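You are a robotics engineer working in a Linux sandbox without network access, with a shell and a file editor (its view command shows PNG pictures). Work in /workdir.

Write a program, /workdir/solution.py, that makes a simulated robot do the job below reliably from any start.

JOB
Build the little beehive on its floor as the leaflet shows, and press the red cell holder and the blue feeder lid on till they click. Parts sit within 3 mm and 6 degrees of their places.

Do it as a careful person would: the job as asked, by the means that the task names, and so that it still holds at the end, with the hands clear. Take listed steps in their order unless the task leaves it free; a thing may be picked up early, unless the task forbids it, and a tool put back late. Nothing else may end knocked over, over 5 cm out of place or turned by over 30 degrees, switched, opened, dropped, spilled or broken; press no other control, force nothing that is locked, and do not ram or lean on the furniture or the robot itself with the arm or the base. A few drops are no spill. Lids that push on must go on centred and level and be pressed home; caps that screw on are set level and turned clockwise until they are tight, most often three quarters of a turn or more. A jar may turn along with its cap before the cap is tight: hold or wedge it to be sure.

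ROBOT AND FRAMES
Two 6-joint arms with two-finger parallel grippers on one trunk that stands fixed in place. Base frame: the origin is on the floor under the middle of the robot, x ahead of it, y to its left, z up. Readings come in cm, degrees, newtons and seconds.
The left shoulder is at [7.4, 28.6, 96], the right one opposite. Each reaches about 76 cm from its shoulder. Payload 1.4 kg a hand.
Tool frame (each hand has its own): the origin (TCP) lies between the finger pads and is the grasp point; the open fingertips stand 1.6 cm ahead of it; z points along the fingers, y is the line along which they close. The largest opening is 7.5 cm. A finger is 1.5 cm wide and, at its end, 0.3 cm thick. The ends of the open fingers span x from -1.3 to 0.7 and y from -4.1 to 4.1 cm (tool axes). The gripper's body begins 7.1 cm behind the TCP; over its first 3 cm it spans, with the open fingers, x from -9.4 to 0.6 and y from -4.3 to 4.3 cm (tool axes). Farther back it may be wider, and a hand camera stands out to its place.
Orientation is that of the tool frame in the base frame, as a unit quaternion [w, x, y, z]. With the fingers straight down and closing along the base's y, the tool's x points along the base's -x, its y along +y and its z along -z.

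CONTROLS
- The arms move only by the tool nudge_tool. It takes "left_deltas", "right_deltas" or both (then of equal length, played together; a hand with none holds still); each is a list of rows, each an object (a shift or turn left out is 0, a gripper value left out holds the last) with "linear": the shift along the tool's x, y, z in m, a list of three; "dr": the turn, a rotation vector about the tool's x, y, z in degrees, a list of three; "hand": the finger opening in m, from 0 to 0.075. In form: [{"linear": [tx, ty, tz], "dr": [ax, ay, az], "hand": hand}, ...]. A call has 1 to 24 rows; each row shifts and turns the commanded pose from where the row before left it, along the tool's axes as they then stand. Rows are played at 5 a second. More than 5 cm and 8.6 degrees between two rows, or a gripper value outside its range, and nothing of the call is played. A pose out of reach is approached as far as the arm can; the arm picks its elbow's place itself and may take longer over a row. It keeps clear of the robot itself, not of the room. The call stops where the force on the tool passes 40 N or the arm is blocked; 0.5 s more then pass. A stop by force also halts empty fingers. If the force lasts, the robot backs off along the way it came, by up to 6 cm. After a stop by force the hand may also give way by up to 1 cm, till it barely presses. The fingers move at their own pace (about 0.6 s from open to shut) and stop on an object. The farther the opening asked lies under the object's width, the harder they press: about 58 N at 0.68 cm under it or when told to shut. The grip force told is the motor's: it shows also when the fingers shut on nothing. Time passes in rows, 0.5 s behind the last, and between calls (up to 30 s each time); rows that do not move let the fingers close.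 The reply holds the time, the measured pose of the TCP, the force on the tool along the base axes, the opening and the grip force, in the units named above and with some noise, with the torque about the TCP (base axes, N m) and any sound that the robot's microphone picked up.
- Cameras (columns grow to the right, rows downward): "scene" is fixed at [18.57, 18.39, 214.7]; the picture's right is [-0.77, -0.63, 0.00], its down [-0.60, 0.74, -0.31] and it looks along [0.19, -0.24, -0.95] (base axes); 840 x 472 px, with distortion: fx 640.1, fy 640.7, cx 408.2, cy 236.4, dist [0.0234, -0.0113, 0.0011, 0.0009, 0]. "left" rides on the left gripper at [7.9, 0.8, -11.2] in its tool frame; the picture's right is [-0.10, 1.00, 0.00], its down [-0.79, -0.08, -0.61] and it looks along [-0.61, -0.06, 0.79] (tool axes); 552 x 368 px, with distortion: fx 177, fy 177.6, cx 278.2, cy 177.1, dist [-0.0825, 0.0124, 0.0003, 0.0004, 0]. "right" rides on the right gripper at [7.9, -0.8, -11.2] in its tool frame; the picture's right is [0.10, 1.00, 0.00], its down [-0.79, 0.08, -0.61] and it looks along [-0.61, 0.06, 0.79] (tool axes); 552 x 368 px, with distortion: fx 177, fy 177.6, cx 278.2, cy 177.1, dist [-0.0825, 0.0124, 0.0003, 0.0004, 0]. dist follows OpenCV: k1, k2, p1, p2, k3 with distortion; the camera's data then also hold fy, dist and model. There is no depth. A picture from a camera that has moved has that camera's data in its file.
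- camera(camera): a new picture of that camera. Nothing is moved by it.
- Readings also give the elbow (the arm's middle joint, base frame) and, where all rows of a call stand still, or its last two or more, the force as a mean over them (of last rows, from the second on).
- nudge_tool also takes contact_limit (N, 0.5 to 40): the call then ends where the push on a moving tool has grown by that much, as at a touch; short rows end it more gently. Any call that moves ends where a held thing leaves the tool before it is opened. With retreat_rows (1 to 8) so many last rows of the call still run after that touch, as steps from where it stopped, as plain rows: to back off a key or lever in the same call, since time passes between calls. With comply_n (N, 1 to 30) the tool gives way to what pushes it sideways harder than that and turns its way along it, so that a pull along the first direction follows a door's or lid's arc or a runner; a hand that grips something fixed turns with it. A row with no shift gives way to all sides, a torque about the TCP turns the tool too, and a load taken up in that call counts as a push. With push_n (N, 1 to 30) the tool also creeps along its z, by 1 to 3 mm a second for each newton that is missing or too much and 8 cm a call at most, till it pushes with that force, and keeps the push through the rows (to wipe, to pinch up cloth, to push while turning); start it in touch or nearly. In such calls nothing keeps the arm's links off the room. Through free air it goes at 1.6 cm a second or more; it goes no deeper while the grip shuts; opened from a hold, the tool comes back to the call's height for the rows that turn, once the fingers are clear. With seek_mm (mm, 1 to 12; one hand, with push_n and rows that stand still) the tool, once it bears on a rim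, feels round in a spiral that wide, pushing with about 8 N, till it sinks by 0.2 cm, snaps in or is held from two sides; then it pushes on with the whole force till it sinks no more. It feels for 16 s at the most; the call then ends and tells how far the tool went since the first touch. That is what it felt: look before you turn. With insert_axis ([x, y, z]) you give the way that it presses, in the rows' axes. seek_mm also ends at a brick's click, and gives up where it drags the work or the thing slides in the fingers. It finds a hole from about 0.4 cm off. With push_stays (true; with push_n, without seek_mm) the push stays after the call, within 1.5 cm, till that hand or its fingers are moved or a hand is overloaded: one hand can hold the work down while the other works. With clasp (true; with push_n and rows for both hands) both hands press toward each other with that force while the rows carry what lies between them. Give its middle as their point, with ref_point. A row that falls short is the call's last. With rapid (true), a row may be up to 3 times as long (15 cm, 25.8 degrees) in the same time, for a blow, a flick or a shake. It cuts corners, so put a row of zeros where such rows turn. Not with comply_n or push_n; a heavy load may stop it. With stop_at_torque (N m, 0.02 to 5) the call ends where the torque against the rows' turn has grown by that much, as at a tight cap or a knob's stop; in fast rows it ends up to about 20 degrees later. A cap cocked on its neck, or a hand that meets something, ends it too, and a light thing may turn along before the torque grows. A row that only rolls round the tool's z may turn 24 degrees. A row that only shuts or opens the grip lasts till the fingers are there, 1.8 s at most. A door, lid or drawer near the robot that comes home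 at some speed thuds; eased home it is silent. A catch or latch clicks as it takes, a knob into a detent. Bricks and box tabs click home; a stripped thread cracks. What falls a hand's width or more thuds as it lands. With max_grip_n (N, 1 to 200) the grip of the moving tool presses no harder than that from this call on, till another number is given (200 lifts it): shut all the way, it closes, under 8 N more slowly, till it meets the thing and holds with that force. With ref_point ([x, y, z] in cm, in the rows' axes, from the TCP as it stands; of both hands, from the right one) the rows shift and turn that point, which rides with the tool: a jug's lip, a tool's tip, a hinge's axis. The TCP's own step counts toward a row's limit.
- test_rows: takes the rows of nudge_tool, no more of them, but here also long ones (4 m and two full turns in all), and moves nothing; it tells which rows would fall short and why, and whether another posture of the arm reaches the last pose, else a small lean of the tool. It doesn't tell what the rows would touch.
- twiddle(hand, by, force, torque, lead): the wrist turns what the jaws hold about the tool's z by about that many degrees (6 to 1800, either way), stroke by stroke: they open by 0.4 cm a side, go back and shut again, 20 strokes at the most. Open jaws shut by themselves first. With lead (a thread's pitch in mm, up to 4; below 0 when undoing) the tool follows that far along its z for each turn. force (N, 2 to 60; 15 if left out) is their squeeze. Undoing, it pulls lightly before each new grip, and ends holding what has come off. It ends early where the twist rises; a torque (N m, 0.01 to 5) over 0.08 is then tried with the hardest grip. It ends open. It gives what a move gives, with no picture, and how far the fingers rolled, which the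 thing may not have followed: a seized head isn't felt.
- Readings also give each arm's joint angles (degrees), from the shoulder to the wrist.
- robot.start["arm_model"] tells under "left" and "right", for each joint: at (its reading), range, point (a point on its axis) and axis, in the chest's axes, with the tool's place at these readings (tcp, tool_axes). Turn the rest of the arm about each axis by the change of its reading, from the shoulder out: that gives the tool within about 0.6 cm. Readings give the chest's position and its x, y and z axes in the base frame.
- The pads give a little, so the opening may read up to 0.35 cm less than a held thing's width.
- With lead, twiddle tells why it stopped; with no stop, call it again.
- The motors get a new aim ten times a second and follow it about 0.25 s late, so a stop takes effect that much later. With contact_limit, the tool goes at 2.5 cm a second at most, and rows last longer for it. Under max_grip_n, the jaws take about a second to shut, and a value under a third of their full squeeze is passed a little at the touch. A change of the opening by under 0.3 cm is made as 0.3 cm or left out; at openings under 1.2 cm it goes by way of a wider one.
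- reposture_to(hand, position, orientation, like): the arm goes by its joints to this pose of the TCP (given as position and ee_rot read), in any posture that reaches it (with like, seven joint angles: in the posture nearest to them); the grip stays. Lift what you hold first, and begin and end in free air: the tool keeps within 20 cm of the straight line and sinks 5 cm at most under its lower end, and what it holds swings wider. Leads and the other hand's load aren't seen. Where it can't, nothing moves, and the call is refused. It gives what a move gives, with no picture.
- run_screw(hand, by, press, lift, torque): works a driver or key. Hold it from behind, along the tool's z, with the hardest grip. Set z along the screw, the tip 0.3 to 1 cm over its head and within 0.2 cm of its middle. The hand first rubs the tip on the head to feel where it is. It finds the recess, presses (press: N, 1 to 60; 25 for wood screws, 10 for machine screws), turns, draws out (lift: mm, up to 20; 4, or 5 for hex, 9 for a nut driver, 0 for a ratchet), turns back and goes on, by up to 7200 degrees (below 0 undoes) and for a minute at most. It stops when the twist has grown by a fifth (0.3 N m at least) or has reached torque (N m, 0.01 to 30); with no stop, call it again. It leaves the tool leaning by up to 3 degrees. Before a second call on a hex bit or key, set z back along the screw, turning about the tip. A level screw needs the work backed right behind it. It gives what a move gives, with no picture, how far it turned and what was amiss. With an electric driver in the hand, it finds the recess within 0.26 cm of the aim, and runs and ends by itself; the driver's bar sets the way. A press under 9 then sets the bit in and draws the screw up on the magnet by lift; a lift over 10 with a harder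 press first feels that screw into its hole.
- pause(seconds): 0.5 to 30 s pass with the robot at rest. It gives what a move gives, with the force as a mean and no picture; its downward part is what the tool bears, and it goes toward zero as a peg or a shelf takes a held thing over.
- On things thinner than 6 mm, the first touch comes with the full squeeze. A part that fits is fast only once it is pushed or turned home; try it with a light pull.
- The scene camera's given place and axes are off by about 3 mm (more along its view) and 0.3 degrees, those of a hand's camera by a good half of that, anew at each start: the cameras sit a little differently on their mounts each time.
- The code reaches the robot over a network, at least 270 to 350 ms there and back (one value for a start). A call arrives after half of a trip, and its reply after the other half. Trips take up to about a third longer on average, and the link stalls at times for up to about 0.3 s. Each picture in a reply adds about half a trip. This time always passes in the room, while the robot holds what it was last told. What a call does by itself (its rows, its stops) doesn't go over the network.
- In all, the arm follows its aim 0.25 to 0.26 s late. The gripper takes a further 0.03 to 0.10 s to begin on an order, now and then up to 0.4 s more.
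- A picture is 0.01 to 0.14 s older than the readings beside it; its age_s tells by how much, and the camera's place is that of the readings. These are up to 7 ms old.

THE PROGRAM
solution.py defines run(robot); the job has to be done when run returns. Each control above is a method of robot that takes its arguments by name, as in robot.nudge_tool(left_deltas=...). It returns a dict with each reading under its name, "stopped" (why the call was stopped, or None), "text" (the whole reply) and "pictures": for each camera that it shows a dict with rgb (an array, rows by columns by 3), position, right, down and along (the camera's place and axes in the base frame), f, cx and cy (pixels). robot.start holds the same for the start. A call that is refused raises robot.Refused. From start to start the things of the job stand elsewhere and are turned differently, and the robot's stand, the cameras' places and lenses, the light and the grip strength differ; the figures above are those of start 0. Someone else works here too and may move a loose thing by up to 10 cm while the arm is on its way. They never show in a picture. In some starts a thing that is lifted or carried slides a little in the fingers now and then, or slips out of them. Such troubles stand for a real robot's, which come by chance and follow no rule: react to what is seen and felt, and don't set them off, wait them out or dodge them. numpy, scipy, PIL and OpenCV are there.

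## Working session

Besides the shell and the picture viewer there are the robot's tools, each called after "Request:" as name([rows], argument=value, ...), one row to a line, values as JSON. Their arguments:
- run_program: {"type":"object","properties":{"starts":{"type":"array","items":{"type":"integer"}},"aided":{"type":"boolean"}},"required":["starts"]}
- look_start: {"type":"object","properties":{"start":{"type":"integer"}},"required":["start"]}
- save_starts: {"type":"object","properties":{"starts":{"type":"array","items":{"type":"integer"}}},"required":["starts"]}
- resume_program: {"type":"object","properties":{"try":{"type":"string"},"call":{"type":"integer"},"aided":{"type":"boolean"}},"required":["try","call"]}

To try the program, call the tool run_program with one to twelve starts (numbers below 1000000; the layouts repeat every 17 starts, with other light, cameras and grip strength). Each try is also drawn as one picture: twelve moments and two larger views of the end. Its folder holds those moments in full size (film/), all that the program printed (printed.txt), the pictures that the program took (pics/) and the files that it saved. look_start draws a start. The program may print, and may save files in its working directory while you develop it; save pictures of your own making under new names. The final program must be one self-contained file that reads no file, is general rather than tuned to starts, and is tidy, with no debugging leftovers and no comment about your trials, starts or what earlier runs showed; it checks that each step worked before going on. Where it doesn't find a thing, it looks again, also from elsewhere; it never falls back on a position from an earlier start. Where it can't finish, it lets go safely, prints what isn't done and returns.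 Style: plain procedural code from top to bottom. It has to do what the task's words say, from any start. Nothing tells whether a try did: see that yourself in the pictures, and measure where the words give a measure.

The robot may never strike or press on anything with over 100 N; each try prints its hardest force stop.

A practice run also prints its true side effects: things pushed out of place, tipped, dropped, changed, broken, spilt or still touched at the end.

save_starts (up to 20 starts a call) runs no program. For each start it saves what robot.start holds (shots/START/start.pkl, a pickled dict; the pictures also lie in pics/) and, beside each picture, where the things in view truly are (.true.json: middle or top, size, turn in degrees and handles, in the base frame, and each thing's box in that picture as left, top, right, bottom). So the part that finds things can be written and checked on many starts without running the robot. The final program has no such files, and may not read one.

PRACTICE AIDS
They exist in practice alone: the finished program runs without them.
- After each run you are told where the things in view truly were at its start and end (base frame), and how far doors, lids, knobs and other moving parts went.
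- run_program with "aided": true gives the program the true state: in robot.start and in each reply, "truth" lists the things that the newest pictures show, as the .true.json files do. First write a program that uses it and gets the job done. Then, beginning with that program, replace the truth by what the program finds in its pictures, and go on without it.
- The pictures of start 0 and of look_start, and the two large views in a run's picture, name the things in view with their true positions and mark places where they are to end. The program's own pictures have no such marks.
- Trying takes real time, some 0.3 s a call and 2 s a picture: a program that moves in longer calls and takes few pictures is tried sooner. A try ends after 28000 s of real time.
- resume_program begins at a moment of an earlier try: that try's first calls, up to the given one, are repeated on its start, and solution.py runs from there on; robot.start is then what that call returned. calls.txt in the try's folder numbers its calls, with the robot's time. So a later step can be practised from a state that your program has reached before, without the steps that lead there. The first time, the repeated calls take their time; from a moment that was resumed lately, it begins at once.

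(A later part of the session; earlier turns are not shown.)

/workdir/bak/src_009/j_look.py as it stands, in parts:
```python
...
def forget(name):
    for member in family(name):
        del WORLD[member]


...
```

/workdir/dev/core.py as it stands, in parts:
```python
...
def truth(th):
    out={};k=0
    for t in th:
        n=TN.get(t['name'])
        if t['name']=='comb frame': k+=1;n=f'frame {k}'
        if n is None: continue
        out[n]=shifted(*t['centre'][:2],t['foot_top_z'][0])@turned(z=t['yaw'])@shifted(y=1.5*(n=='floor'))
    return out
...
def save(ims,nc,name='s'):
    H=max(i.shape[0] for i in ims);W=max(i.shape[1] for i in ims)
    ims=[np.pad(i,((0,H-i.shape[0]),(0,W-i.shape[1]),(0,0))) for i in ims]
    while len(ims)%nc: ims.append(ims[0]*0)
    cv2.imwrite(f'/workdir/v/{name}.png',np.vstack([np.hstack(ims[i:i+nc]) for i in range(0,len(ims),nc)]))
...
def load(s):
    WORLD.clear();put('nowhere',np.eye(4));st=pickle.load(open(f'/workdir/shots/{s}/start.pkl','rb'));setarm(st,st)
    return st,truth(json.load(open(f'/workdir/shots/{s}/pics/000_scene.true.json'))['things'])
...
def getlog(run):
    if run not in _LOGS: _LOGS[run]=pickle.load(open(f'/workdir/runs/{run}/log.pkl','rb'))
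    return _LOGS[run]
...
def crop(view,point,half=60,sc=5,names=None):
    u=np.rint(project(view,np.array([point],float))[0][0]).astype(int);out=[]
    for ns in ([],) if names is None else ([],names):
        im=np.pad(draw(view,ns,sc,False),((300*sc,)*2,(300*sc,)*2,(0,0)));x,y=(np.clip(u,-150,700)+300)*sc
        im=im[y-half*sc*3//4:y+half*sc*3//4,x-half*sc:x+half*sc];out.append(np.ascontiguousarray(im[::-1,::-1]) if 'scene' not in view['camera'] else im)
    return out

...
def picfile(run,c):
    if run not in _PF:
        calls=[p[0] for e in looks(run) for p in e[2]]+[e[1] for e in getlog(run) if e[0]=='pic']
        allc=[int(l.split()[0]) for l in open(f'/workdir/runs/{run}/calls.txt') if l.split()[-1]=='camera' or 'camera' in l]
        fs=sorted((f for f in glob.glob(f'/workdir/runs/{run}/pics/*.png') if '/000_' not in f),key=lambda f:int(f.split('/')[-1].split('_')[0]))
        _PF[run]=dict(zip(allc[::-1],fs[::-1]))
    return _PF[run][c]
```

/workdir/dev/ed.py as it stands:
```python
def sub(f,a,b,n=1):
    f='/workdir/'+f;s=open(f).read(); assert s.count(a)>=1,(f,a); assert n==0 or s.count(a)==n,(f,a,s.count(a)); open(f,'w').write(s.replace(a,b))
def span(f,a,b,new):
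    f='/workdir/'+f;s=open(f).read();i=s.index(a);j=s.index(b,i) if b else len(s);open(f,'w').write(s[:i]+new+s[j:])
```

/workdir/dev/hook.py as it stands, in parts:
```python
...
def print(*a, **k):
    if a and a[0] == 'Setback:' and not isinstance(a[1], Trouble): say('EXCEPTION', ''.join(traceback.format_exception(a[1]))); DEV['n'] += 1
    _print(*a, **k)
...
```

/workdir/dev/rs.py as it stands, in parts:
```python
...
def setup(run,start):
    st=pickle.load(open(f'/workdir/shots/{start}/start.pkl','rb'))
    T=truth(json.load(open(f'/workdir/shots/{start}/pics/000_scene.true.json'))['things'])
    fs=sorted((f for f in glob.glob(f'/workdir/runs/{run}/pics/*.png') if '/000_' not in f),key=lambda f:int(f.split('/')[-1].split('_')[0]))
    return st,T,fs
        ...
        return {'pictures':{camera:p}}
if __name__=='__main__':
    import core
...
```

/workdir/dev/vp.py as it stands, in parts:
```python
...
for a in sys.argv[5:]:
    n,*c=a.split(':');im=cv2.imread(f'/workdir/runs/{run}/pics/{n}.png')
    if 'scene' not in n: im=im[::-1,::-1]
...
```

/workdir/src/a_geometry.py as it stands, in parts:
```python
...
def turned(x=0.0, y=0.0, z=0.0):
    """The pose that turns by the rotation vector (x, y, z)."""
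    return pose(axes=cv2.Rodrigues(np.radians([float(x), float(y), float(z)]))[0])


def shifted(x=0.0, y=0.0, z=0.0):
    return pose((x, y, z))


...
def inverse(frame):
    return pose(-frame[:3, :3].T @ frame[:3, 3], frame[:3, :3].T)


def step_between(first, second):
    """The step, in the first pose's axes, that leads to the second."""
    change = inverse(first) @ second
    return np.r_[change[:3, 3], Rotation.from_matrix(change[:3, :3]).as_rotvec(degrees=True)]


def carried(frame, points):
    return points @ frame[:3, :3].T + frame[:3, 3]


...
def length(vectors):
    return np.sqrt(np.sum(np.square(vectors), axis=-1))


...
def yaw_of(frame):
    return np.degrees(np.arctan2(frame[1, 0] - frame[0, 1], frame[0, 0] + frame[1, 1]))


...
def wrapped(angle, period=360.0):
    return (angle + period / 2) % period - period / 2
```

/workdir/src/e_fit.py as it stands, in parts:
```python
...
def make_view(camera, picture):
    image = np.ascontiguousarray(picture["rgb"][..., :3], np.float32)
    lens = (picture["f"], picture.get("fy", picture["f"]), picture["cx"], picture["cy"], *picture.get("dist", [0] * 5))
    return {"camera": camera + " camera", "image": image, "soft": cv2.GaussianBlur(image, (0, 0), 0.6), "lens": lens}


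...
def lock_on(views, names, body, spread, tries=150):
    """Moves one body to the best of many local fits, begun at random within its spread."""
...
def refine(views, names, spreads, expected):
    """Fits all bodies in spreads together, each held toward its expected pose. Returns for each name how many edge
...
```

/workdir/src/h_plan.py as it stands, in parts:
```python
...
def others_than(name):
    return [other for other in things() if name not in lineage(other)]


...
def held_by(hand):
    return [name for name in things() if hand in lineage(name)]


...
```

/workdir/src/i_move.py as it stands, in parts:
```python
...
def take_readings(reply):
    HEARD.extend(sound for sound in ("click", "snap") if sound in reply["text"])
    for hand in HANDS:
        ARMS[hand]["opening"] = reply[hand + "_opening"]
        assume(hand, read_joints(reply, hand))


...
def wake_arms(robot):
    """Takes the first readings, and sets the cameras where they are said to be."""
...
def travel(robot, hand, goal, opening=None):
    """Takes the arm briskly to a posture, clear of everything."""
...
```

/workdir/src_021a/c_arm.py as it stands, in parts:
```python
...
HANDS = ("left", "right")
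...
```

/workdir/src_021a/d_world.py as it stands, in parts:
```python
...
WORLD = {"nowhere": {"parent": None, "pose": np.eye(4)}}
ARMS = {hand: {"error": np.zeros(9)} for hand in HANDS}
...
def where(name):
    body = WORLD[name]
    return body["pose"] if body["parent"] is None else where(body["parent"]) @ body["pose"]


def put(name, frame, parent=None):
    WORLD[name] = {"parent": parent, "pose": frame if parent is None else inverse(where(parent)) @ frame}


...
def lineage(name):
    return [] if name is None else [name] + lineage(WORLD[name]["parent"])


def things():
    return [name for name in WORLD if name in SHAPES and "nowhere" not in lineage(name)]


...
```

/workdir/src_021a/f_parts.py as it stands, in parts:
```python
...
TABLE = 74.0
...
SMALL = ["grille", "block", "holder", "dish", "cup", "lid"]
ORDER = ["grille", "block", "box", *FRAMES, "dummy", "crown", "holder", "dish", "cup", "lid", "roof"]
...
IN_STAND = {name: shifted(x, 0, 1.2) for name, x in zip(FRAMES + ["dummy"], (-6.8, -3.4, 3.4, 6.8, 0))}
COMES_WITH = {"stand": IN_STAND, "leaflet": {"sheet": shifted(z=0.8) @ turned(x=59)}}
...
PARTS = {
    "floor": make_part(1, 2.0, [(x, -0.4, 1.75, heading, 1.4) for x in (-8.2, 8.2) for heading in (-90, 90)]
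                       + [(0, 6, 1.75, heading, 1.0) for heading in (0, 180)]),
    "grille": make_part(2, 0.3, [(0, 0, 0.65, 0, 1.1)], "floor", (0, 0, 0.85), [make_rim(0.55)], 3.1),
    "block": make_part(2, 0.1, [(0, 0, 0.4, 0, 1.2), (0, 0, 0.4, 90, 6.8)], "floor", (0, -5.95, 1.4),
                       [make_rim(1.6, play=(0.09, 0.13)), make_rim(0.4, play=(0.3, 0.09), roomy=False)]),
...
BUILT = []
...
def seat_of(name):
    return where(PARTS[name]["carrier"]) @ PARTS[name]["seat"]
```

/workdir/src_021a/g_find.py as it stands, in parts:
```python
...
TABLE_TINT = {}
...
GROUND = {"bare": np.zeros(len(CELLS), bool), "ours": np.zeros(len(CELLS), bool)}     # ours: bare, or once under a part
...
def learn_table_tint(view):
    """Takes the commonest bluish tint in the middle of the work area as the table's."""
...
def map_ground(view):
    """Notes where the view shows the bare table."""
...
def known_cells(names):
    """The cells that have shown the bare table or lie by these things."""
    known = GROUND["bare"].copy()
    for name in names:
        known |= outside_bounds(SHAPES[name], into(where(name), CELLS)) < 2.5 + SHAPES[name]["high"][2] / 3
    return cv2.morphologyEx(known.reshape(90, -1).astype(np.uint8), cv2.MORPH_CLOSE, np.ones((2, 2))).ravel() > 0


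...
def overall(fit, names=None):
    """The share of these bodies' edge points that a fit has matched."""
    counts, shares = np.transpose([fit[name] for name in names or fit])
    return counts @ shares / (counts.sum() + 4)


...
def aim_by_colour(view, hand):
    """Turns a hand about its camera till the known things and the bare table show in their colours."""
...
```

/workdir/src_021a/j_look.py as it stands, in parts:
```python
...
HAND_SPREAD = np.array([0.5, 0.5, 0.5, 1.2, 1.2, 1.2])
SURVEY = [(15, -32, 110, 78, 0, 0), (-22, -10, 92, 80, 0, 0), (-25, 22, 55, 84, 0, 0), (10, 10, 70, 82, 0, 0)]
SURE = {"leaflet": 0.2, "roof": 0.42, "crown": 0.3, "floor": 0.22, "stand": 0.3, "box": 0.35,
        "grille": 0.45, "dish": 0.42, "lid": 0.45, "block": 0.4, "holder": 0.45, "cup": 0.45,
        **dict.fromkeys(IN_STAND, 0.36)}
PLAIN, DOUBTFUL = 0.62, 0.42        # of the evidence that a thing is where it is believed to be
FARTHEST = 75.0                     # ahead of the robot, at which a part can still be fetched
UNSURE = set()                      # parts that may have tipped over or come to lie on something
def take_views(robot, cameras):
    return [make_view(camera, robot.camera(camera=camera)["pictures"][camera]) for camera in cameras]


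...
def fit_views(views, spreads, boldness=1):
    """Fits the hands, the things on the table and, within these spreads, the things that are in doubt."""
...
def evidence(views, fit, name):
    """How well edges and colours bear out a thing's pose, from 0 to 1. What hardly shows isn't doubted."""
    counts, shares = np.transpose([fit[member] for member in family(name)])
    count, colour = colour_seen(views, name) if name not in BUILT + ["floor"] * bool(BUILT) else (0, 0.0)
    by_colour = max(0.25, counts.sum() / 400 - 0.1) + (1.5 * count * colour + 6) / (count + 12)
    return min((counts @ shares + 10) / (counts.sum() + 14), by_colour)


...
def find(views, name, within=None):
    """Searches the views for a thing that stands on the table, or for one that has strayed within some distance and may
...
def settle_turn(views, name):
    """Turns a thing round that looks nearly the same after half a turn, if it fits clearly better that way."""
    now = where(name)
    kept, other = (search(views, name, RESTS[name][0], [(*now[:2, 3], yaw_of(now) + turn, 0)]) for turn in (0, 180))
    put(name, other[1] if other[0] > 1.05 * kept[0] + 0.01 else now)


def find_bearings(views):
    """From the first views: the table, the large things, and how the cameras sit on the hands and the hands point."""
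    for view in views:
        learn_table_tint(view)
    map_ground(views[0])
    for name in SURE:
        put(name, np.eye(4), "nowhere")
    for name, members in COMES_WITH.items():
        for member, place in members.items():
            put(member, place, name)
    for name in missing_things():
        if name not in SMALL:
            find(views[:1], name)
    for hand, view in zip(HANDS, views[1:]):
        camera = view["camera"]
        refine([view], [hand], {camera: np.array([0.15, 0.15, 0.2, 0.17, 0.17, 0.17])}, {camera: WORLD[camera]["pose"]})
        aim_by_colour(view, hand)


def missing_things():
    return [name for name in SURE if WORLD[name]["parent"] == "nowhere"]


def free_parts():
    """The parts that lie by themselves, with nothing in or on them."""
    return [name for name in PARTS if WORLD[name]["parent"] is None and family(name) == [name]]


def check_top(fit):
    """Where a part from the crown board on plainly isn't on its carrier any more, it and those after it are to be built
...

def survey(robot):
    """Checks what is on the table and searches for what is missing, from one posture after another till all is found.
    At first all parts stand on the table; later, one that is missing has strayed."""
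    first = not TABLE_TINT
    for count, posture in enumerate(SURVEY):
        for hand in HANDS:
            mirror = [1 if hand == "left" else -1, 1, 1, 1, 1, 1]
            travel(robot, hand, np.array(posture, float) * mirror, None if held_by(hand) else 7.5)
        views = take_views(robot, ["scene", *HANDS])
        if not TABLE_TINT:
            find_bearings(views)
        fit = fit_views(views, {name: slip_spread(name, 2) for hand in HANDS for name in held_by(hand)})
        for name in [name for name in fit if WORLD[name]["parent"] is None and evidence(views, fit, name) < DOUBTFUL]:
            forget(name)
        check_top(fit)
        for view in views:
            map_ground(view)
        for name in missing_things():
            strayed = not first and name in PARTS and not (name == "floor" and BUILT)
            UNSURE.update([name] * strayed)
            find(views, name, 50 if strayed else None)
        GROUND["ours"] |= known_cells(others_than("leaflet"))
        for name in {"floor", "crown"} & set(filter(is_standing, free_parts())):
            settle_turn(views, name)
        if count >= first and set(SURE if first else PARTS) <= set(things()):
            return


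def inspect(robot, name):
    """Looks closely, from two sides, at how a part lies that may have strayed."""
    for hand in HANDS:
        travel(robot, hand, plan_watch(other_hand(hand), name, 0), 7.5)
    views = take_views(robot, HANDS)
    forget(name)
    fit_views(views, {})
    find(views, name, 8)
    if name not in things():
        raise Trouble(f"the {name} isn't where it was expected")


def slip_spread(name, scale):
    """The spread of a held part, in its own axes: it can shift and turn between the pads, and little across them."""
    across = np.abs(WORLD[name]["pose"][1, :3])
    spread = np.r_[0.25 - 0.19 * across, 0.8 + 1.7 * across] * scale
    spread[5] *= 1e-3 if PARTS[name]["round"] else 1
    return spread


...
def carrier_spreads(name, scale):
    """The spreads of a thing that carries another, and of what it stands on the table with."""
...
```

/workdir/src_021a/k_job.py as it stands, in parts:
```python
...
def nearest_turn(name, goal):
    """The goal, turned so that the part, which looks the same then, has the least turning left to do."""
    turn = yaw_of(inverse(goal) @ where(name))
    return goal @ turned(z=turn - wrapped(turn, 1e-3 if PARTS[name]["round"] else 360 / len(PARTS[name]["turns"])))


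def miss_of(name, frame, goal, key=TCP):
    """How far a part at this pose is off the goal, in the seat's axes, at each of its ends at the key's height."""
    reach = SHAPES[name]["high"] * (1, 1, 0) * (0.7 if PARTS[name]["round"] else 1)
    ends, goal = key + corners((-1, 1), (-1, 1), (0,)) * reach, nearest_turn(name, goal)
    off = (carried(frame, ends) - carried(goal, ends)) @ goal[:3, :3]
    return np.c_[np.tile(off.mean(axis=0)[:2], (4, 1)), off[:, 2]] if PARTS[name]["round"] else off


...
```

```bash
cd /workdir/dev && cat ed.py && python - <<'E'
from ed import *
span('j_look.py','def find_bearings(views):','def missing_things():','''def take_posture(robot, posture):
    for hand in HANDS:
        mirror = [1 if hand == "left" else -1, 1, 1, 1, 1, 1]
        travel(robot, hand, np.array(posture, float) * mirror, None if held_by(hand) else 7.5)


def find_bearings(robot):
    """Finds the table and the large things with the scene camera alone, with the arms now here and now there, and then
    how the cameras sit on the hands."""
    for name in SURE:
        put(name, np.eye(4), "nowhere")
    for name, members in COMES_WITH.items():
        for member, place in members.items():
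            put(member, place, name)
    for posture in SURVEY[::-1]:
        take_posture(robot, posture)
        views = take_views(robot, ["scene"])
        if not TABLE_TINT:
            learn_table_tint(views[0])
        map_ground(views[0])
        for name in 2 * missing_things():
            if name not in SMALL and name not in things():
                find(views, name)
        if set(missing_things()) <= set(SMALL):
            break
    take_posture(robot, SURVEY[0])
    for hand, view in zip(HANDS, take_views(robot, HANDS)):
        camera = view["camera"]
        refine([view], [hand], {camera: np.array([0.15, 0.15, 0.2, 0.17, 0.17, 0.17])}, {camera: WORLD[camera]["pose"]})
        learn_table_tint(view)


def take_aim(view, hand):
    """Finds how a hand points from the things that its camera shows; by their colours first where it is unknown or
    their edges fit badly. Returns the share of the edges that fit."""
    names, start, aims = [name for name in others_than("leaflet") if hand not in lineage(name)], where(hand), []
    for attempt in range(4):
        put(hand, start)
        if attempt or ARMS[hand]["seen_at"] is None:
            aim_by_colour(view, hand)
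        for share in (1, 0.3):
            lock_on([view], names, hand, HAND_SPREAD * share)
        aims.append((overall(refine([view], names, {hand: HAND_SPREAD * 0.3}, {hand: where(hand)})), where(hand)))
        if aims[-1][0] > WELL_AIMED:
            break
    share, frame = max(aims, key=lambda aim: aim[0])
    put(hand, frame)
    return share


''')
span('j_look.py','def survey(robot):','def inspect(robot, name):','''def survey(robot):
    """Checks what is on the table and searches for what is missing, from one posture after another till all is found.
    At first all parts stand on the table; one that is missed later has strayed."""
    first = not GROUND["ours"].any()
    if len(TABLE_TINT) < 3:
        find_bearings(robot)
    for count, posture in enumerate(SURVEY):
        take_posture(robot, posture)
        views = take_views(robot, ["scene", *HANDS])
        aimed = views[:1] + [view for hand, view in zip(HANDS, views[1:]) if take_aim(view, hand) > BADLY_AIMED]
        fit = fit_views(views, {name: slip_spread(name, 2) for hand in HANDS for name in held_by(hand)})
        for name in [name for name in fit if WORLD[name]["parent"] is None and evidence(aimed, fit, name) < DOUBTFUL]:
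            forget(name)
        check_top(fit)
        for view in aimed:
            map_ground(view)
        for name in missing_things():
            strayed = not first and name in PARTS and was_seen(name) and not (name == "floor" and BUILT)
            UNSURE.update([name] * strayed)
            find(aimed, name, 50 if strayed else None)
        GROUND["ours"] |= known_cells(others_than("leaflet"))
        for name in {"floor", "crown"} & set(filter(is_standing, free_parts())):
            settle_turn(aimed, name)
        if count >= first and set(SURE if first else PARTS) <= set(things()):
            return


''')
sub('j_look.py','''def free_parts():''','''def was_seen(name):
    return where(name)[2, 3] > TABLE / 2


def free_parts():''')
sub('j_look.py','''FARTHEST = 75.0 ''','''WELL_AIMED, BADLY_AIMED = 0.78, 0.6  # of the edges that fit in a hand's view
FARTHEST = 75.0 ''')
E
cat > rs2.py <<'E'
# replay first surveys: python rs2.py run seed
import core
from core import *
G=core.__dict__
run,seed=sys.argv[1],int(sys.argv[2]);start=run.split('start')[1]
st=pickle.load(open(f'/workdir/shots/{start}/start.pkl','rb'))
T=truth(json.load(open(f'/workdir/shots/{start}/pics/000_scene.true.json'))['things'])
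fs=sorted((f for f in glob.glob(f'/workdir/runs/{run}/pics/*.png') if '/000_' not in f),key=lambda f:int(f.split('/')[-1].split('_')[0]))
calls={e[1]:e[3] for e in getlog(run) if e[0]=='call'}
cur=[0];n=[0]
def tp(robot,posture):
    cur[0]=SURVEY.index(posture);n[0]+=1;take_readings({**calls[4+7*cur[0]],'text':''})
class R:
    start=st
    def camera(s,camera):
        f=fs[3*cur[0]+['scene','left','right'].index(camera)];assert camera in f
        return {'pictures':{camera:{**json.load(open(f[:-3]+'json')),'rgb':cv2.imread(f)[...,::-1]}}}
G['take_posture']=tp;G['RANDOM']=np.random.default_rng(seed);out=[]
f0=G['find']
def f(v,n,*a):
    s=f0(v,n,*a)
    bad=n in things() and n in T and length((where(n)-T[n])[:2,3])>2
    if bad or (n not in things() and len(v)>1): out.append(f'{"WRONG-"*int(bad)}{n}/{len(v)}:{s:.2f}')
    return s
G['find']=f
t0=G['take_aim'];r0=G['refine']
def ta(v,h):
    sh=[]
    def rf(*a): x=r0(*a);sh.append(f'{overall(x)*100:.0f}');return x
    G['refine']=rf;s=t0(v,h);G['refine']=r0;out.append(h[0]+'/'.join(sh));return s
G['take_aim']=ta
fb=G['find_bearings']
def g(r): fb(r);out.append(f'[{n[0]-1} {[m for m in missing_things() if m not in SMALL]}]')
G['find_bearings']=g
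t=time.process_time();r=R();wake_arms(r);survey(r)
err=max(length((where(m)-T[m])[:2,3]) for m in T if m in things() and m not in IN_STAND)
turn=[m for m in ('floor','crown') if m in things() and abs(wrapped(yaw_of(where(m))-yaw_of(T[m]),360))>10]
print(start,seed,' '.join(out),'MISSING'*bool(missing_things()),missing_things(),f'err {err:.1f}','TURN'*bool(turn),*turn,f'{time.process_time()-t:.0f}s')
E
export OMP_NUM_THREADS=1 OPENBLAS_NUM_THREADS=1; for s in 26 111 112 114 115 116 117 118 119 126 128 145; do for k in 0 1; do echo 023_start$s $k; done; done | xargs -P2 -L1 python rs2.py 2>&1 | sort -n | cut -c1-220
```

```text
def sub(f,a,b,n=1):
    f='/workdir/'+f;s=open(f).read(); assert s.count(a)>=1,(f,a); assert n==0 or s.count(a)==n,(f,a,s.count(a)); open(f,'w').write(s.replace(a,b))
def span(f,a,b,new):
    f='/workdir/'+f;s=open(f).read();i=s.index(a);j=s.index(b,i) if b else len(s);open(f,'w').write(s[:i]+new+s[j:])
       ~^^^^^^^^^^^^
       ~^^^^^^^^^^^^
       ~^^^^^^^^^^^^
       ~^^^^^^^^^^^^
       ~^^^^^^^^^^^^
       ~^^^^^^^^^^^^
       ~^^^^^^^^^^^^
       ~^^^^^^^^^^^^
       ~^^^^^^^^^^^^
       ~^^^^^^^^^^^^
       ~^^^^^^^^^^^^
       ~^^^^^^^^^^^^
       ~^^^^^^^^^^^^
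       ~^^^^^^^^^^^^
       ~^^^^^^^^^^^^
       ~^^^^^^^^^^^^
       ~^^^^^^^^^^^^
       ~^^^^^^^^^^^^
       ~^^^^^^^^^^^^
       ~^^^^^^^^^^^^
       ~^^^^^^^^^^^^
       ~^^^^^^^^^^^^
       ~^^^^^^^^^^^^
       ~^^^^^^^^^^^^
    t0=G['take_aim'];r0=G['refine']
    t0=G['take_aim'];r0=G['refine']
    t0=G['take_aim'];r0=G['refine']
    t0=G['take_aim'];r0=G['refine']
    t0=G['take_aim'];r0=G['refine']
    t0=G['take_aim'];r0=G['refine']
    t0=G['take_aim'];r0=G['refine']
    t0=G['take_aim'];r0=G['refine']
    t0=G['take_aim'];r0=G['refine']
    t0=G['take_aim'];r0=G['refine']
    t0=G['take_aim'];r0=G['refine']
    t0=G['take_aim'];r0=G['refine']
    t0=G['take_aim'];r0=G['refine']
    t0=G['take_aim'];r0=G['refine']
    t0=G['take_aim'];r0=G['refine']
    t0=G['take_aim'];r0=G['refine']
    t0=G['take_aim'];r0=G['refine']
    t0=G['take_aim'];r0=G['refine']
    t0=G['take_aim'];r0=G['refine']
    t0=G['take_aim'];r0=G['refine']
    t0=G['take_aim'];r0=G['refine']
    t0=G['take_aim'];r0=G['refine']
    t0=G['take_aim'];r0=G['refine']
    t0=G['take_aim'];r0=G['refine']
  File "/workdir/dev/rs2.py", line 26, in <module>
  File "/workdir/dev/rs2.py", line 26, in <module>
  File "/workdir/dev/rs2.py", line 26, in <module>
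  File "/workdir/dev/rs2.py", line 26, in <module>
  File "/workdir/dev/rs2.py", line 26, in <module>
  File "/workdir/dev/rs2.py", line 26, in <module>
  File "/workdir/dev/rs2.py", line 26, in <module>
  File "/workdir/dev/rs2.py", line 26, in <module>
  File "/workdir/dev/rs2.py", line 26, in <module>
  File "/workdir/dev/rs2.py", line 26, in <module>
  File "/workdir/dev/rs2.py", line 26, in <module>
  File "/workdir/dev/rs2.py", line 26, in <module>
  File "/workdir/dev/rs2.py", line 26, in <module>
  File "/workdir/dev/rs2.py", line 26, in <module>
  File "/workdir/dev/rs2.py", line 26, in <module>
  File "/workdir/dev/rs2.py", line 26, in <module>
  File "/workdir/dev/rs2.py", line 26, in <module>
  File "/workdir/dev/rs2.py", line 26, in <module>
  File "/workdir/dev/rs2.py", line 26, in <module>
  File "/workdir/dev/rs2.py", line 26, in <module>
  File "/workdir/dev/rs2.py", line 26, in <module>
  File "/workdir/dev/rs2.py", line 26, in <module>
  File "/workdir/dev/rs2.py", line 26, in <module>
  File "/workdir/dev/rs2.py", line 26, in <module>
KeyError: 'take_aim'
KeyError: 'take_aim'
KeyError: 'take_aim'
KeyError: 'take_aim'
KeyError: 'take_aim'
KeyError: 'take_aim'
KeyError: 'take_aim'
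KeyError: 'take_aim'
KeyError: 'take_aim'
KeyError: 'take_aim'
KeyError: 'take_aim'
KeyError: 'take_aim'
KeyError: 'take_aim'
KeyError: 'take_aim'
KeyError: 'take_aim'
KeyError: 'take_aim'
KeyError: 'take_aim'
KeyError: 'take_aim'
KeyError: 'take_aim'
KeyError: 'take_aim'
KeyError: 'take_aim'
KeyError: 'take_aim'
KeyError: 'take_aim'
KeyError: 'take_aim'
Traceback (most recent call last):
Traceback (most recent call last):
Traceback (most recent call last):
Traceback (most recent call last):
Traceback (most recent call last):
Traceback (most recent call last):
Traceback (most recent call last):
Traceback (most recent call last):
Traceback (most recent call last):
Traceback (most recent call last):
Traceback (most recent call last):
Traceback (most recent call last):
Traceback (most recent call last):
Traceback (most recent call last):
Traceback (most recent call last):
Traceback (most recent call last):
Traceback (most recent call last):
Traceback (most recent call last):
Traceback (most recent call last):
Traceback (most recent call last):
Traceback (most recent call last):
Traceback (most recent call last):
Traceback (most recent call last):
Traceback (most recent call last):Traceback (most recent call last):
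  File "<stdin>", line 2, in <module>
  File "/workdir/dev/ed.py", line 4, in span
    f='/workdir/'+f;s=open(f).read();i=s.index(a);j=s.index(b,i) if b else len(s);open(f,'w').write(s[:i]+new+s[j:])
                      ~~~~^^^
FileNotFoundError: [Errno 2] No such file or directory: '/workdir/j_look.py'
```

```bash
cd /workdir/dev && python - <<'E'
from ed import *
F='src/j_look.py'
span(F,'def find_bearings(views):','def missing_things():','''def take_posture(robot, posture):
    for hand in HANDS:
        mirror = [1 if hand == "left" else -1, 1, 1, 1, 1, 1]
        travel(robot, hand, np.array(posture, float) * mirror, None if held_by(hand) else 7.5)


def find_bearings(robot):
    """Finds the table and the large things with the scene camera alone, with the arms now here and now there, and then
    how the cameras sit on the hands."""
    for name in SURE:
        put(name, np.eye(4), "nowhere")
    for name, members in COMES_WITH.items():
        for member, place in members.items():
            put(member, place, name)
    for posture in SURVEY:
        take_posture(robot, posture)
        views = take_views(robot, ["scene"])
        if not TABLE_TINT:
            learn_table_tint(views[0])
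        map_ground(views[0])
        for name in 2 * missing_things():
            if name not in SMALL and name not in things():
                find(views, name)
        if set(missing_things()) <= set(SMALL):
            break
    take_posture(robot, SURVEY[0])
    for hand, view in zip(HANDS, take_views(robot, HANDS)):
        camera = view["camera"]
        refine([view], [hand], {camera: np.array([0.15, 0.15, 0.2, 0.17, 0.17, 0.17])}, {camera: WORLD[camera]["pose"]})
        learn_table_tint(view)


def take_aim(view, hand):
    """Finds how a hand points from the things that its camera shows; by their colours first where that is unknown or
    their edges fit badly. Returns the share of the edges that fit."""
    names, start, aims = [name for name in others_than("leaflet") if hand not in lineage(name)], where(hand), []
    for attempt in range(4):
        put(hand, start)
        if attempt or ARMS[hand]["seen_at"] is None:
            aim_by_colour(view, hand)
        for share in (1, 0.3):
            lock_on([view], names, hand, HAND_SPREAD * share)
        aims.append((overall(refine([view], names, {hand: HAND_SPREAD * 0.3}, {hand: where(hand)})), where(hand)))
        if aims[-1][0] > WELL_AIMED:
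            break
    share, frame = max(aims, key=lambda aim: aim[0])
    put(hand, frame)
    return share


''')
span(F,'def survey(robot):','def inspect(robot, name):','''def survey(robot):
    """Checks what is on the table and searches for what is missing, from one posture after another till all is found.
    At first all parts stand on the table; one that is missed later has strayed."""
    first = not GROUND["ours"].any()
    if len(TABLE_TINT) < 3:
        find_bearings(robot)
    for count, posture in enumerate(SURVEY):
        take_posture(robot, posture)
        views = take_views(robot, ["scene", *HANDS])
        aimed = views[:1] + [view for hand, view in zip(HANDS, views[1:]) if take_aim(view, hand) > BADLY_AIMED]
        fit = fit_views(views, {name: slip_spread(name, 2) for hand in HANDS for name in held_by(hand)})
        for name in [name for name in fit if WORLD[name]["parent"] is None and evidence(aimed, fit, name) < DOUBTFUL]:
            forget(name)
        check_top(fit)
        for view in aimed:
            map_ground(view)
        for name in missing_things():
            strayed = not first and name in PARTS and was_seen(name) and not (name == "floor" and BUILT)
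            UNSURE.update([name] * strayed)
            find(aimed, name, 50 if strayed else None)
        GROUND["ours"] |= known_cells(others_than("leaflet"))
        for name in {"floor", "crown"} & set(filter(is_standing, free_parts())):
            settle_turn(aimed, name)
        if count >= first and set(SURE if first else PARTS) <= set(things()):
            return


''')
sub(F,'''def free_parts():''','''def was_seen(name):
    return where(name)[2, 3] > TABLE / 2


def free_parts():''')
sub(F,'''FARTHEST = 75.0 ''','''WELL_AIMED, BADLY_AIMED = 0.78, 0.6  # of the edges that fit in a hand's view
FARTHEST = 75.0 ''')
sub('dev/rs2.py',"strayed","strayed",0) if 0 else None
E
sed -i 's/\[name\] \* strayed/[name] * bool(strayed)/' ../src/j_look.py
export OMP_NUM_THREADS=1 OPENBLAS_NUM_THREADS=1; python rs2.py 023_start26 0 2>&1 | tail -3 && for s in 26 111 112 114 115 116 117 118 119 126 128 145; do for k in 1 2; do echo 023_start$s $k; done; done | xargs -P2 -L1 python rs2.py 2>&1 | sort -n | cut -c1-220 | tail -26
```

```text
26 0 [4 ['roof']] l79 r82 l83 r83  [] err 0.8  23s
26 1 [4 ['roof']] l81 r82 l83 r84  [] err 0.8  21s
26 2 [4 ['roof']] l80 r83 l82 r82  [] err 0.7  22s
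111 1 [1 []] l86 r83 l87 r82  [] err 0.8  18s
111 2 [1 []] l80 r83 l87 r82  [] err 0.8  16s
112 1 [1 []] l88 r84 l90 r86  [] err 0.8  15s
112 2 [1 []] l88 r85 l90 r86  [] err 0.9  15s
114 1 [1 []] l85 r83 l87 r80  [] err 1.0  15s
114 2 [1 []] l85 r82 l87 r79  [] err 1.0  15s
115 1 [2 []] l88 r85 l90 r89  [] err 1.0  16s
115 2 [2 []] l90 r84 l90 r89  [] err 1.0  16s
116 1 [4 ['roof']] l89 r80 dish/3:0.14 l85 r83  [] err 0.6  21s
116 2 [4 ['roof']] l87 r81 dish/3:0.14 l86 r83  [] err 0.6  20s
117 1 [1 []] l82 r84 l86 r82  [] err 0.3  15s
117 2 [1 []] l82 r83 l86 r81  [] err 0.3  16s
118 1 [1 []] l88 r83 l87 r82  [] err 0.4  16s
118 2 [1 []] l87 r83 l89 r81  [] err 0.4  15s
119 1 [1 []] l83 r77/78/76/77 l91 r81  [] err 0.6  17s
119 2 [1 []] l87 r82 l90 r81  [] err 0.6  15s
126 1 [1 []] l87 r78 l89 r79  [] err 0.5  16s
126 2 [1 []] l87 r78 l89 r79  [] err 0.5  15s
128 1 [1 []] l85 r82 l84 r81  [] err 0.8  15s
128 2 [1 []] l85 r82 l84 r82  [] err 0.8  15s
145 1 WRONG-crown/1:0.34 [1 []] l75/74/74/75 r82 l77/76/76/76 r78  [] err 0.6  21s
145 2 [3 []] l88 r83 l87 r82  [] err 0.6  18s
```

```bash
cd /workdir && sed -n 1,112p src/f_parts.py | cut -c1-150 | sed -n '8,20p;56,112p'
```

```text
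SMALL = ["grille", "block", "holder", "dish", "cup", "lid"]
ORDER = ["grille", "block", "box", *FRAMES, "dummy", "crown", "holder", "dish", "cup", "lid", "roof"]

SHAPES = {
    "floor": make_shape(
        mirrored((7.7, 8.9, 5.3, 6.5, 0, 0.4), "xy") + mirrored((4.2, 8.9, -6.5, 6.5, 0.4, 0.8), "x")
        + mirrored((-4.2, 4.2, 2.7, 6.5, 0.4, 0.8), "y") + mirrored((4.95, 8.9, -6.5, 6.5, 0.8, 1.4), "x")
        + mirrored((-4.95, 4.95, 3.45, 6.5, 0.8, 1.4), "y") + mirrored((7.5, 8.9, -6.5, 6.5, 1.4, 3.0), "x")
        + mirrored((3.55, 7.5, -6.5, -5.5, 1.4, 3.0), "x") + mirrored((6.75, 7.35, 4.75, 5.35, 1.4, 3.9), "xy")
        + mirrored((2.6, 3.4, -5.25, -5.0, 1.4, 1.7), "x") + mirrored((2.6, 3.4, -6.9, -6.65, 1.4, 1.7), "x")
        + [(-7.5, 7.5, 5.5, 6.5, 1.4, 3.0), (-5.5, 5.5, -9.5, -6.5, 1.0, 1.4)]),
    "grille": make_shape([(-4.8, 4.8, -3.3, 3.3, 0, 0.4), (-2, 2, -0.55, 0.55, 0.4, 1.6)]),
    "block": make_shape([(-3.4, 3.4, -0.6, 0.6, 0.7, 1.55)] + mirrored((1.07, 3.4, -0.6, 0.6, 0, 0.7), "x")),


OUTLINES = {**SHAPES, **dict.fromkeys(HANDS, finger_outline(7.5))}


def make_rim(height, key=0.0, play=(0.09, 0.09), roomy=True):
    """An edge that a part can catch on, at a height above its seat. key: the height, in the part, of what has to fit.
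    play: how far off it may be in x and y. roomy: whether there is room for a run-up above the edge."""
    return {"height": height, "key": key * UP, "play": np.array(play), "roomy": roomy}


def grasp_at(x, y, z, heading, pitch):
    """The tool's pose with its fingertips down to this place."""
    return tool_pose((x, y, z + 0.5 * abs(np.sin(np.radians(pitch)))), heading, pitch) @ shifted(-0.15, 0, -1.6)


def make_part(fold, weight, holds, carrier=None, seat=(0, 0, 0), rims=(make_rim(0),), lift=0.0, clicks=False):
    """fold: in how many turns the part looks the same. weight: in newtons. holds: where the fingertips take it, as
    (x, y, z, heading, width). lift: from how high it has to come straight down."""
    grasps = [(grasp_at(*hold, pitch), width, ((pitch - 10) / 20 if clicks else pitch / 55) ** 2 + 3 * (width > 6.5))
              for *hold, width in holds for pitch in np.arange(-30, 61, 7.5)]
    return {"turns": np.array([turned(z=360 * i / fold) for i in range(fold)]), "round": fold > 2, "weight": weight,
            **{column: np.array(values) for column, values in zip(("grasps", "widths", "costs"), zip(*grasps))},
            "carrier": carrier, "seat": shifted(*seat), "rims": rims, "lift": max(lift, rims[0]["height"]),
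            "clicks": clicks}


PARTS = {
    "floor": make_part(1, 2.0, [(x, -0.4, 1.75, heading, 1.4) for x in (-8.2, 8.2) for heading in (-90, 90)]
                       + [(0, 6, 1.75, heading, 1.0) for heading in (0, 180)]),
    "grille": make_part(2, 0.3, [(0, 0, 0.65, 0, 1.1)], "floor", (0, 0, 0.85), [make_rim(0.55)], 3.1),
    "block": make_part(2, 0.1, [(0, 0, 0.4, 0, 1.2), (0, 0, 0.4, 90, 6.8)], "floor", (0, -5.95, 1.4),
                       [make_rim(1.6, play=(0.09, 0.13)), make_rim(0.4, play=(0.3, 0.09), roomy=False)]),
    "box": make_part(2, 2.6, [(side * 8.2, 0, 6.8, 90, 1.4) for side in (-1, 1)]
                     + [(0, side * 6, 6.3, 0, 1.0) for side in (-1, 1)], "floor", (0, 0, 3), [make_rim(0.9)]),
    **{name: make_part(2, 0.5, [(0, 0, 6.65, 90, 1.6)], "box", (x, 0, 1.3),
                       [make_rim(6.7, play=(0.35, 0.22), roomy=False), make_rim(1.0, key=6.7)], 8.3)
       for name, x in zip(FRAMES + ["dummy"], (-6, -3, 0, 3, 6))},
    "crown": make_part(1, 1.2, [(1.25, 0, 1.05, heading, 1.3) for heading in (-90, 90)], "box", (0, 0, 9.05),
                       [make_rim(0.75)]),
    "holder": make_part(24, 0.1, [(0, 0, 1.05, 0, 2.8)], "crown", (4.8, 0, 0.14), [make_rim(0.66)], 2.4, clicks=True),
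    "dish": make_part(24, 0.3, [(0, 0, 1.3, 0, 6.0)], "crown", (-4.2, 0, 0.2), [make_rim(0.6)], 2.2),
    "cup": make_part(24, 0.1, [(0, 0, 0.7, 0, 2.5)], "dish", (0, 0, 0.85), [make_rim(1.45)], 2.1),
    "lid": make_part(24, 0.2, [(0, 0, 0.9, 0, 1.7)], "dish", (0, 0, 2.6), [make_rim(0.4)], clicks=True),
    "roof": make_part(2, 3.0, [(x, 0, 6.45, 0, 2.0) for x in (0.5, 2)], "box", (0, 0, 8.55), [make_rim(1.45)], 5.3)}
RESTS = {name: [shifted(z=TABLE)] for name in SHAPES}       # how a thing can lie on the table; upright first


def allow_tipping(name, turns, holds, pitches):
    """Adds the rests after these turns, the first of them on the side, and grasps that stand the part up from there.
    The holds are given in the axes of the table, from the part's origin as it lies on its side."""
    part = PARTS[name]
    RESTS[name] += [shifted(z=TABLE - carried(turn, SHAPES[name]["points"])[:, 2].min()) @ turn for turn in turns]
    for (*hold, width), pitch in itertools.product(holds, pitches):
        part.update(grasps=np.vstack([part["grasps"], [inverse(turns[0]) @ grasp_at(*hold, pitch)]]),
                    widths=np.r_[part["widths"], width], costs=np.r_[part["costs"], 7.0])
```

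```bash
cd /workdir && sed -n 21,36p src/f_parts.py | cut -c1-150; sed -n 112,140p src/f_parts.py; cat > dev/re37.py <<'E'
import core
from rs import *
G=core.__dict__
run='021_start37';st,T,fs=setup(run,37);r=R(st,fs)
wake_arms(r)
def views(*ns):
    out=[]
    for n in ns:
        c=n.split('_')[1];r.fs=[f'/workdir/runs/{run}/pics/{n}.png'];r.k=0;out.append(make_view(c,r.camera(c)['pictures'][c]))
    return out
import os
if not os.path.exists('/tmp/s37.pkl'):
    G['take_posture']=lambda *a:None
    seq=iter([[0],[1,2],[0,1,2],[3,4,5],[6,7,8]])
    G['take_views']=lambda ro,c: views(*[fs[i].split('/')[-1][:-4] for i in sorted(next(seq),key=lambda i:-i)])[::-1]
    views(*[fs[i].split('/')[-1][:-4] for i in (1,2)])
    survey(r);pickle.dump((dict(WORLD),ARMS,GROUND,TABLE_TINT),open('/tmp/s37.pkl','wb'))
W,A,GR,TT=pickle.load(open('/tmp/s37.pkl','rb'));WORLD.update(W);ARMS.update(A);GROUND.update(GR);TABLE_TINT.update(TT)
off=where('stand')[:3,3]-T['stand'][:3,3]
put('floor',shifted(*off)@shifted(33.0,-5.1,74)@turned(z=-91)@shifted(y=1.5))
put('dish',shifted(*off)@shifted(44.9,12.8,74));put('holder',shifted(*off)@shifted(56.5,12.8,74))
for n in ORDER[:7]: put(n,seat_of(n),PARTS[n]['carrier']);BUILT.append(n)
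def hold(v):
    ARMS['right']['opening']=1.5;ARMS['right']['width']=1.5
def nominal(): 
    g=PARTS['dummy']['grasps'][4]; return inverse(g)
if __name__=='__main__':
    first=True
    for ns in (('512_left','513_right'),('515_left','516_right'),('518_left','519_right'),('521_left','522_right'),('543_left','544_right'),('549_left','550_right'),('553_left','554_right')):
        v=views(*ns);hold(v)
        if first: WORLD['dummy']={'parent':'right','pose':nominal()}
        for x,h in zip(v,HANDS):
            if first: take_aim(x,h)
        for k in range(2): fit=fit_views(v,{'dummy':slip_spread('dummy',1),**carrier_spreads('box',1)},1)
        first=False
        print(ns[0],'inhand',step_between(nominal(),WORLD['dummy']['pose']),'miss',step_between(nearest_turn('dummy',seat_of('dummy')),where('dummy')),'fit',fit['dummy'][0],f"{fit['dummy'][1]:.2f} ev {evidence(v,fit,'dummy'):.2f} box {fit['box'][1]:.2f}", 'ends',miss_of('dummy',where('dummy'),seat_of('dummy'))[:,2]-6.7)
        pickle.dump((v,dict(WORLD),copy.deepcopy(ARMS)),open(f'/tmp/s37_{ns[0][:3]}.pkl','wb'))
E
cd dev; export OMP_NUM_THREADS=1 OPENBLAS_NUM_THREADS=1; python re37.py 2>&1 | tail -12
```

```text
    "box": make_shape(
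        mirrored((7.5, 8.9, -6.5, 6.5, 0, 9), "x") + mirrored((-7.5, 7.5, 5.5, 6.5, 0, 8), "y")
        + mirrored((-7.5, 7.5, 6.1, 6.5, 8, 9), "y") + mirrored((0.9, 2.1, 5.5, 6.1, 8, 9), "xy")
        + mirrored((3.9, 5.1, 5.5, 6.1, 8, 9), "xy") + mirrored((6.9, 7.5, 5.5, 6.1, 8, 9), "xy"),
        [(x, 0, 0, 0.25, 9, 9.75) for x in (-8.2, 8.2)]),
    **dict.fromkeys(FRAMES, make_shape(
        [(-0.8, 0.8, -6, 6, 6.7, 7.6), (-0.6, 0.6, -4.4, 4.4, 0, 0.65), (-0.3, 0.3, -4.4, 4.4, 0.65, 6.7)]
        + mirrored((-0.6, 0.6, 4.4, 5, 0, 6.7), "y"))),
    "dummy": make_shape([(-0.8, 0.8, -6, 6, 6.7, 7.6), (-0.5, 0.5, -5, 5, 0, 6.7)]),
    "crown": make_shape([(-8.9, 8.9, -6.5, 6.5, 0, 0.8), (0.6, 1.9, -3.1, 3.1, 0.8, 2.4)],
                        holes=[(-4.2, 0, 1.14, 0.8), (4.8, 0, 0.94, 0.8), (-8.2, 0, 0.35, 0.8), (8.2, 0, 0.35, 0.8)]),
    "holder": make_shape(tubes=[(0, 0, 0, 0.78, 0, 0.68), (0, 0, 0, 1.36, 0.68, 1.95)]),
    "dish": make_shape(tubes=[(0, 0, 0, 1.0, 0, 0.6), (0, 0, 0, 3.0, 0.6, 0.9), (0, 0, 2.67, 3.0, 0.9, 3.0),
                              (0, 0, 0, 0.65, 0.9, 2.3)]),
    "cup": make_shape(tubes=[(0, 0, 0, 1.22, 0, 1.87)]),
    "lid": make_shape(tubes=[(0, 0, 0, 2.6, 0, 0.4), (0, 0, 0, 2.97, 0.38, 0.67), (0, 0, 0, 0.85, 0.67, 1.8)]),


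for thin in IN_STAND:
    allow_tipping(thin, [turned(y=88)], [(7.15, side * 5.75, -0.35, side * 90, 0.9) for side in (-1, 1)], (0, -25))
for small, spin, heights, depth, size in (("block", 90, (0.7, 1.0), 0.15, 6.8), ("holder", 0, (1.2,), 0.6, 2.8),
                                          ("dish", 0, (1.6,), 0.8, 6.0), ("cup", 0, (0.98,), 0.55, 2.5)):
    allow_tipping(small, [turned(y=90) @ turned(z=spin), turned(y=180)][:1 if small == "cup" else 2],
                  [(height, 0, -depth, heading, size) for height in heights for heading in (0, 180)], (-40, 0, 50))
BUILT = []


def size_of(name):
    return length(SHAPES[name]["high"] - SHAPES[name]["low"])


def is_round(name):
    return name in PARTS and PARTS[name]["round"]


def seat_in_hive(name):
    part = PARTS[name]
    return part["seat"] if part["carrier"] is None else seat_in_hive(part["carrier"]) @ part["seat"]


def seat_of(name):
    return where(PARTS[name]["carrier"]) @ PARTS[name]["seat"]
    map_ground(views[0])
    ~~~~~~~~~~^^^^^^^^^^
  File "/workdir/src/g_find.py", line 64, in map_ground
    GROUND["bare"] |= seen & (values_at(colour_shares(view), pixels)[:, 0] > 0.6)
                                        ~~~~~~~~~~~~~^^^^^^
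  File "/workdir/src/g_find.py", line 56, in colour_shares
    view["shares"] = shares_of(view, view["soft"])
                     ~~~~~~~~~^^^^^^^^^^^^^^^^^^^^
  File "/workdir/src/g_find.py", line 43, in shares_of
    tints = (tint_of(colours) - TABLE_TINT[view["camera"]]).astype(np.float32)
                                ~~~~~~~~~~^^^^^^^^^^^^^^^^
KeyError: 'left camera'
```

```bash
cd /workdir/dev && python - <<'E'
from ed import *
span('dev/re37.py',"    G['take_posture']=lambda","    survey(r);pickle",'''    cur=[0];nm=lambda i:fs[i].split('/')[-1][:-4]
    def tp(ro,p): cur[0]=min(SURVEY.index(p),1);views(nm(3*cur[0]+1),nm(3*cur[0]+2))
    G['take_posture']=tp
    G['take_views']=lambda ro,cs: views(*[nm(3*cur[0]+['scene','left','right'].index(c)) for c in cs])
''')
E
export OMP_NUM_THREADS=1 OPENBLAS_NUM_THREADS=1; python re37.py 2>&1 | tail -12
```

```text
512_left inhand [ 0.02  0.13 -0.01 -0.73 -0.4  -0.58] miss [ 0.07 -0.11 10.32  0.81 -1.1   0.5 ] fit 316 0.78 ev 0.78 box 0.83 ends [3.52 3.69 3.55 3.72]
515_left inhand [ 0.06  0.16 -0.06 -0.4  -0.53 -0.47] miss [-0.03 -0.15  7.4   0.11 -1.16  0.45] fit 268 0.78 ev 0.78 box 0.88 ends [0.67 0.7  0.71 0.73]
518_left inhand [ 0.12  0.16 -0.02 -0.47 -1.01 -0.45] miss [ 0.01  0.07  7.25 -0.08 -1.66  0.35] fit 266 0.78 ev 0.78 box 0.89 ends [0.53 0.52 0.58 0.56]
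521_left inhand [ 0.08  0.03 -0.08 -0.44 -0.73 -0.36] miss [ 0.11 -0.28  6.4  -1.24 -2.07  0.43] fit 230 0.74 ev 0.74 box 0.87 ends [-0.2  -0.46 -0.14 -0.4 ]
543_left inhand [ 0.09  0.15 -0.24  2.02 -0.57  0.13] miss [ 24.93  -8.91  20.16  27.28  -4.7  -12.25] fit 74 0.69 ev 0.69 box 0.88 ends [10.66 16.21 10.71 16.26]
549_left inhand [0.13 0.24 0.43 3.68 0.08 0.2 ] miss [ 0.46 -0.24 10.32  4.19 -1.05  0.23] fit 275 0.53 ev 0.54 box 0.85 ends [3.16 4.04 3.19 4.07]
553_left inhand [ 0.13  0.08  0.36 -1.94  0.74 -0.08] miss [ 0.48 -0.79  6.6   4.46 -0.97  0.6 ] fit 206 0.53 ev 0.54 box 0.84 ends [-0.58  0.35 -0.56  0.38]
```

```bash
cd /workdir/dev && cat > /tmp/ov.py <<'E'
import sys;sys.path.insert(0,'/workdir/dev')
from core import *
ims=[]
for k in ('518','521'):
    v,W,A=pickle.load(open(f'/tmp/s37_{k}.pkl','rb'));WORLD.clear();WORLD.update(W);ARMS.update(A)
    p=carried(seat_of('dummy'),np.array([0,-5,7.5]))
    ims+=crop(v[0],p,36,5,['dummy','box'])+crop(v[1],p,36,5,['dummy','box'])
save(ims,4)
E
python /tmp/ov.py
```

```text
(no output)
```

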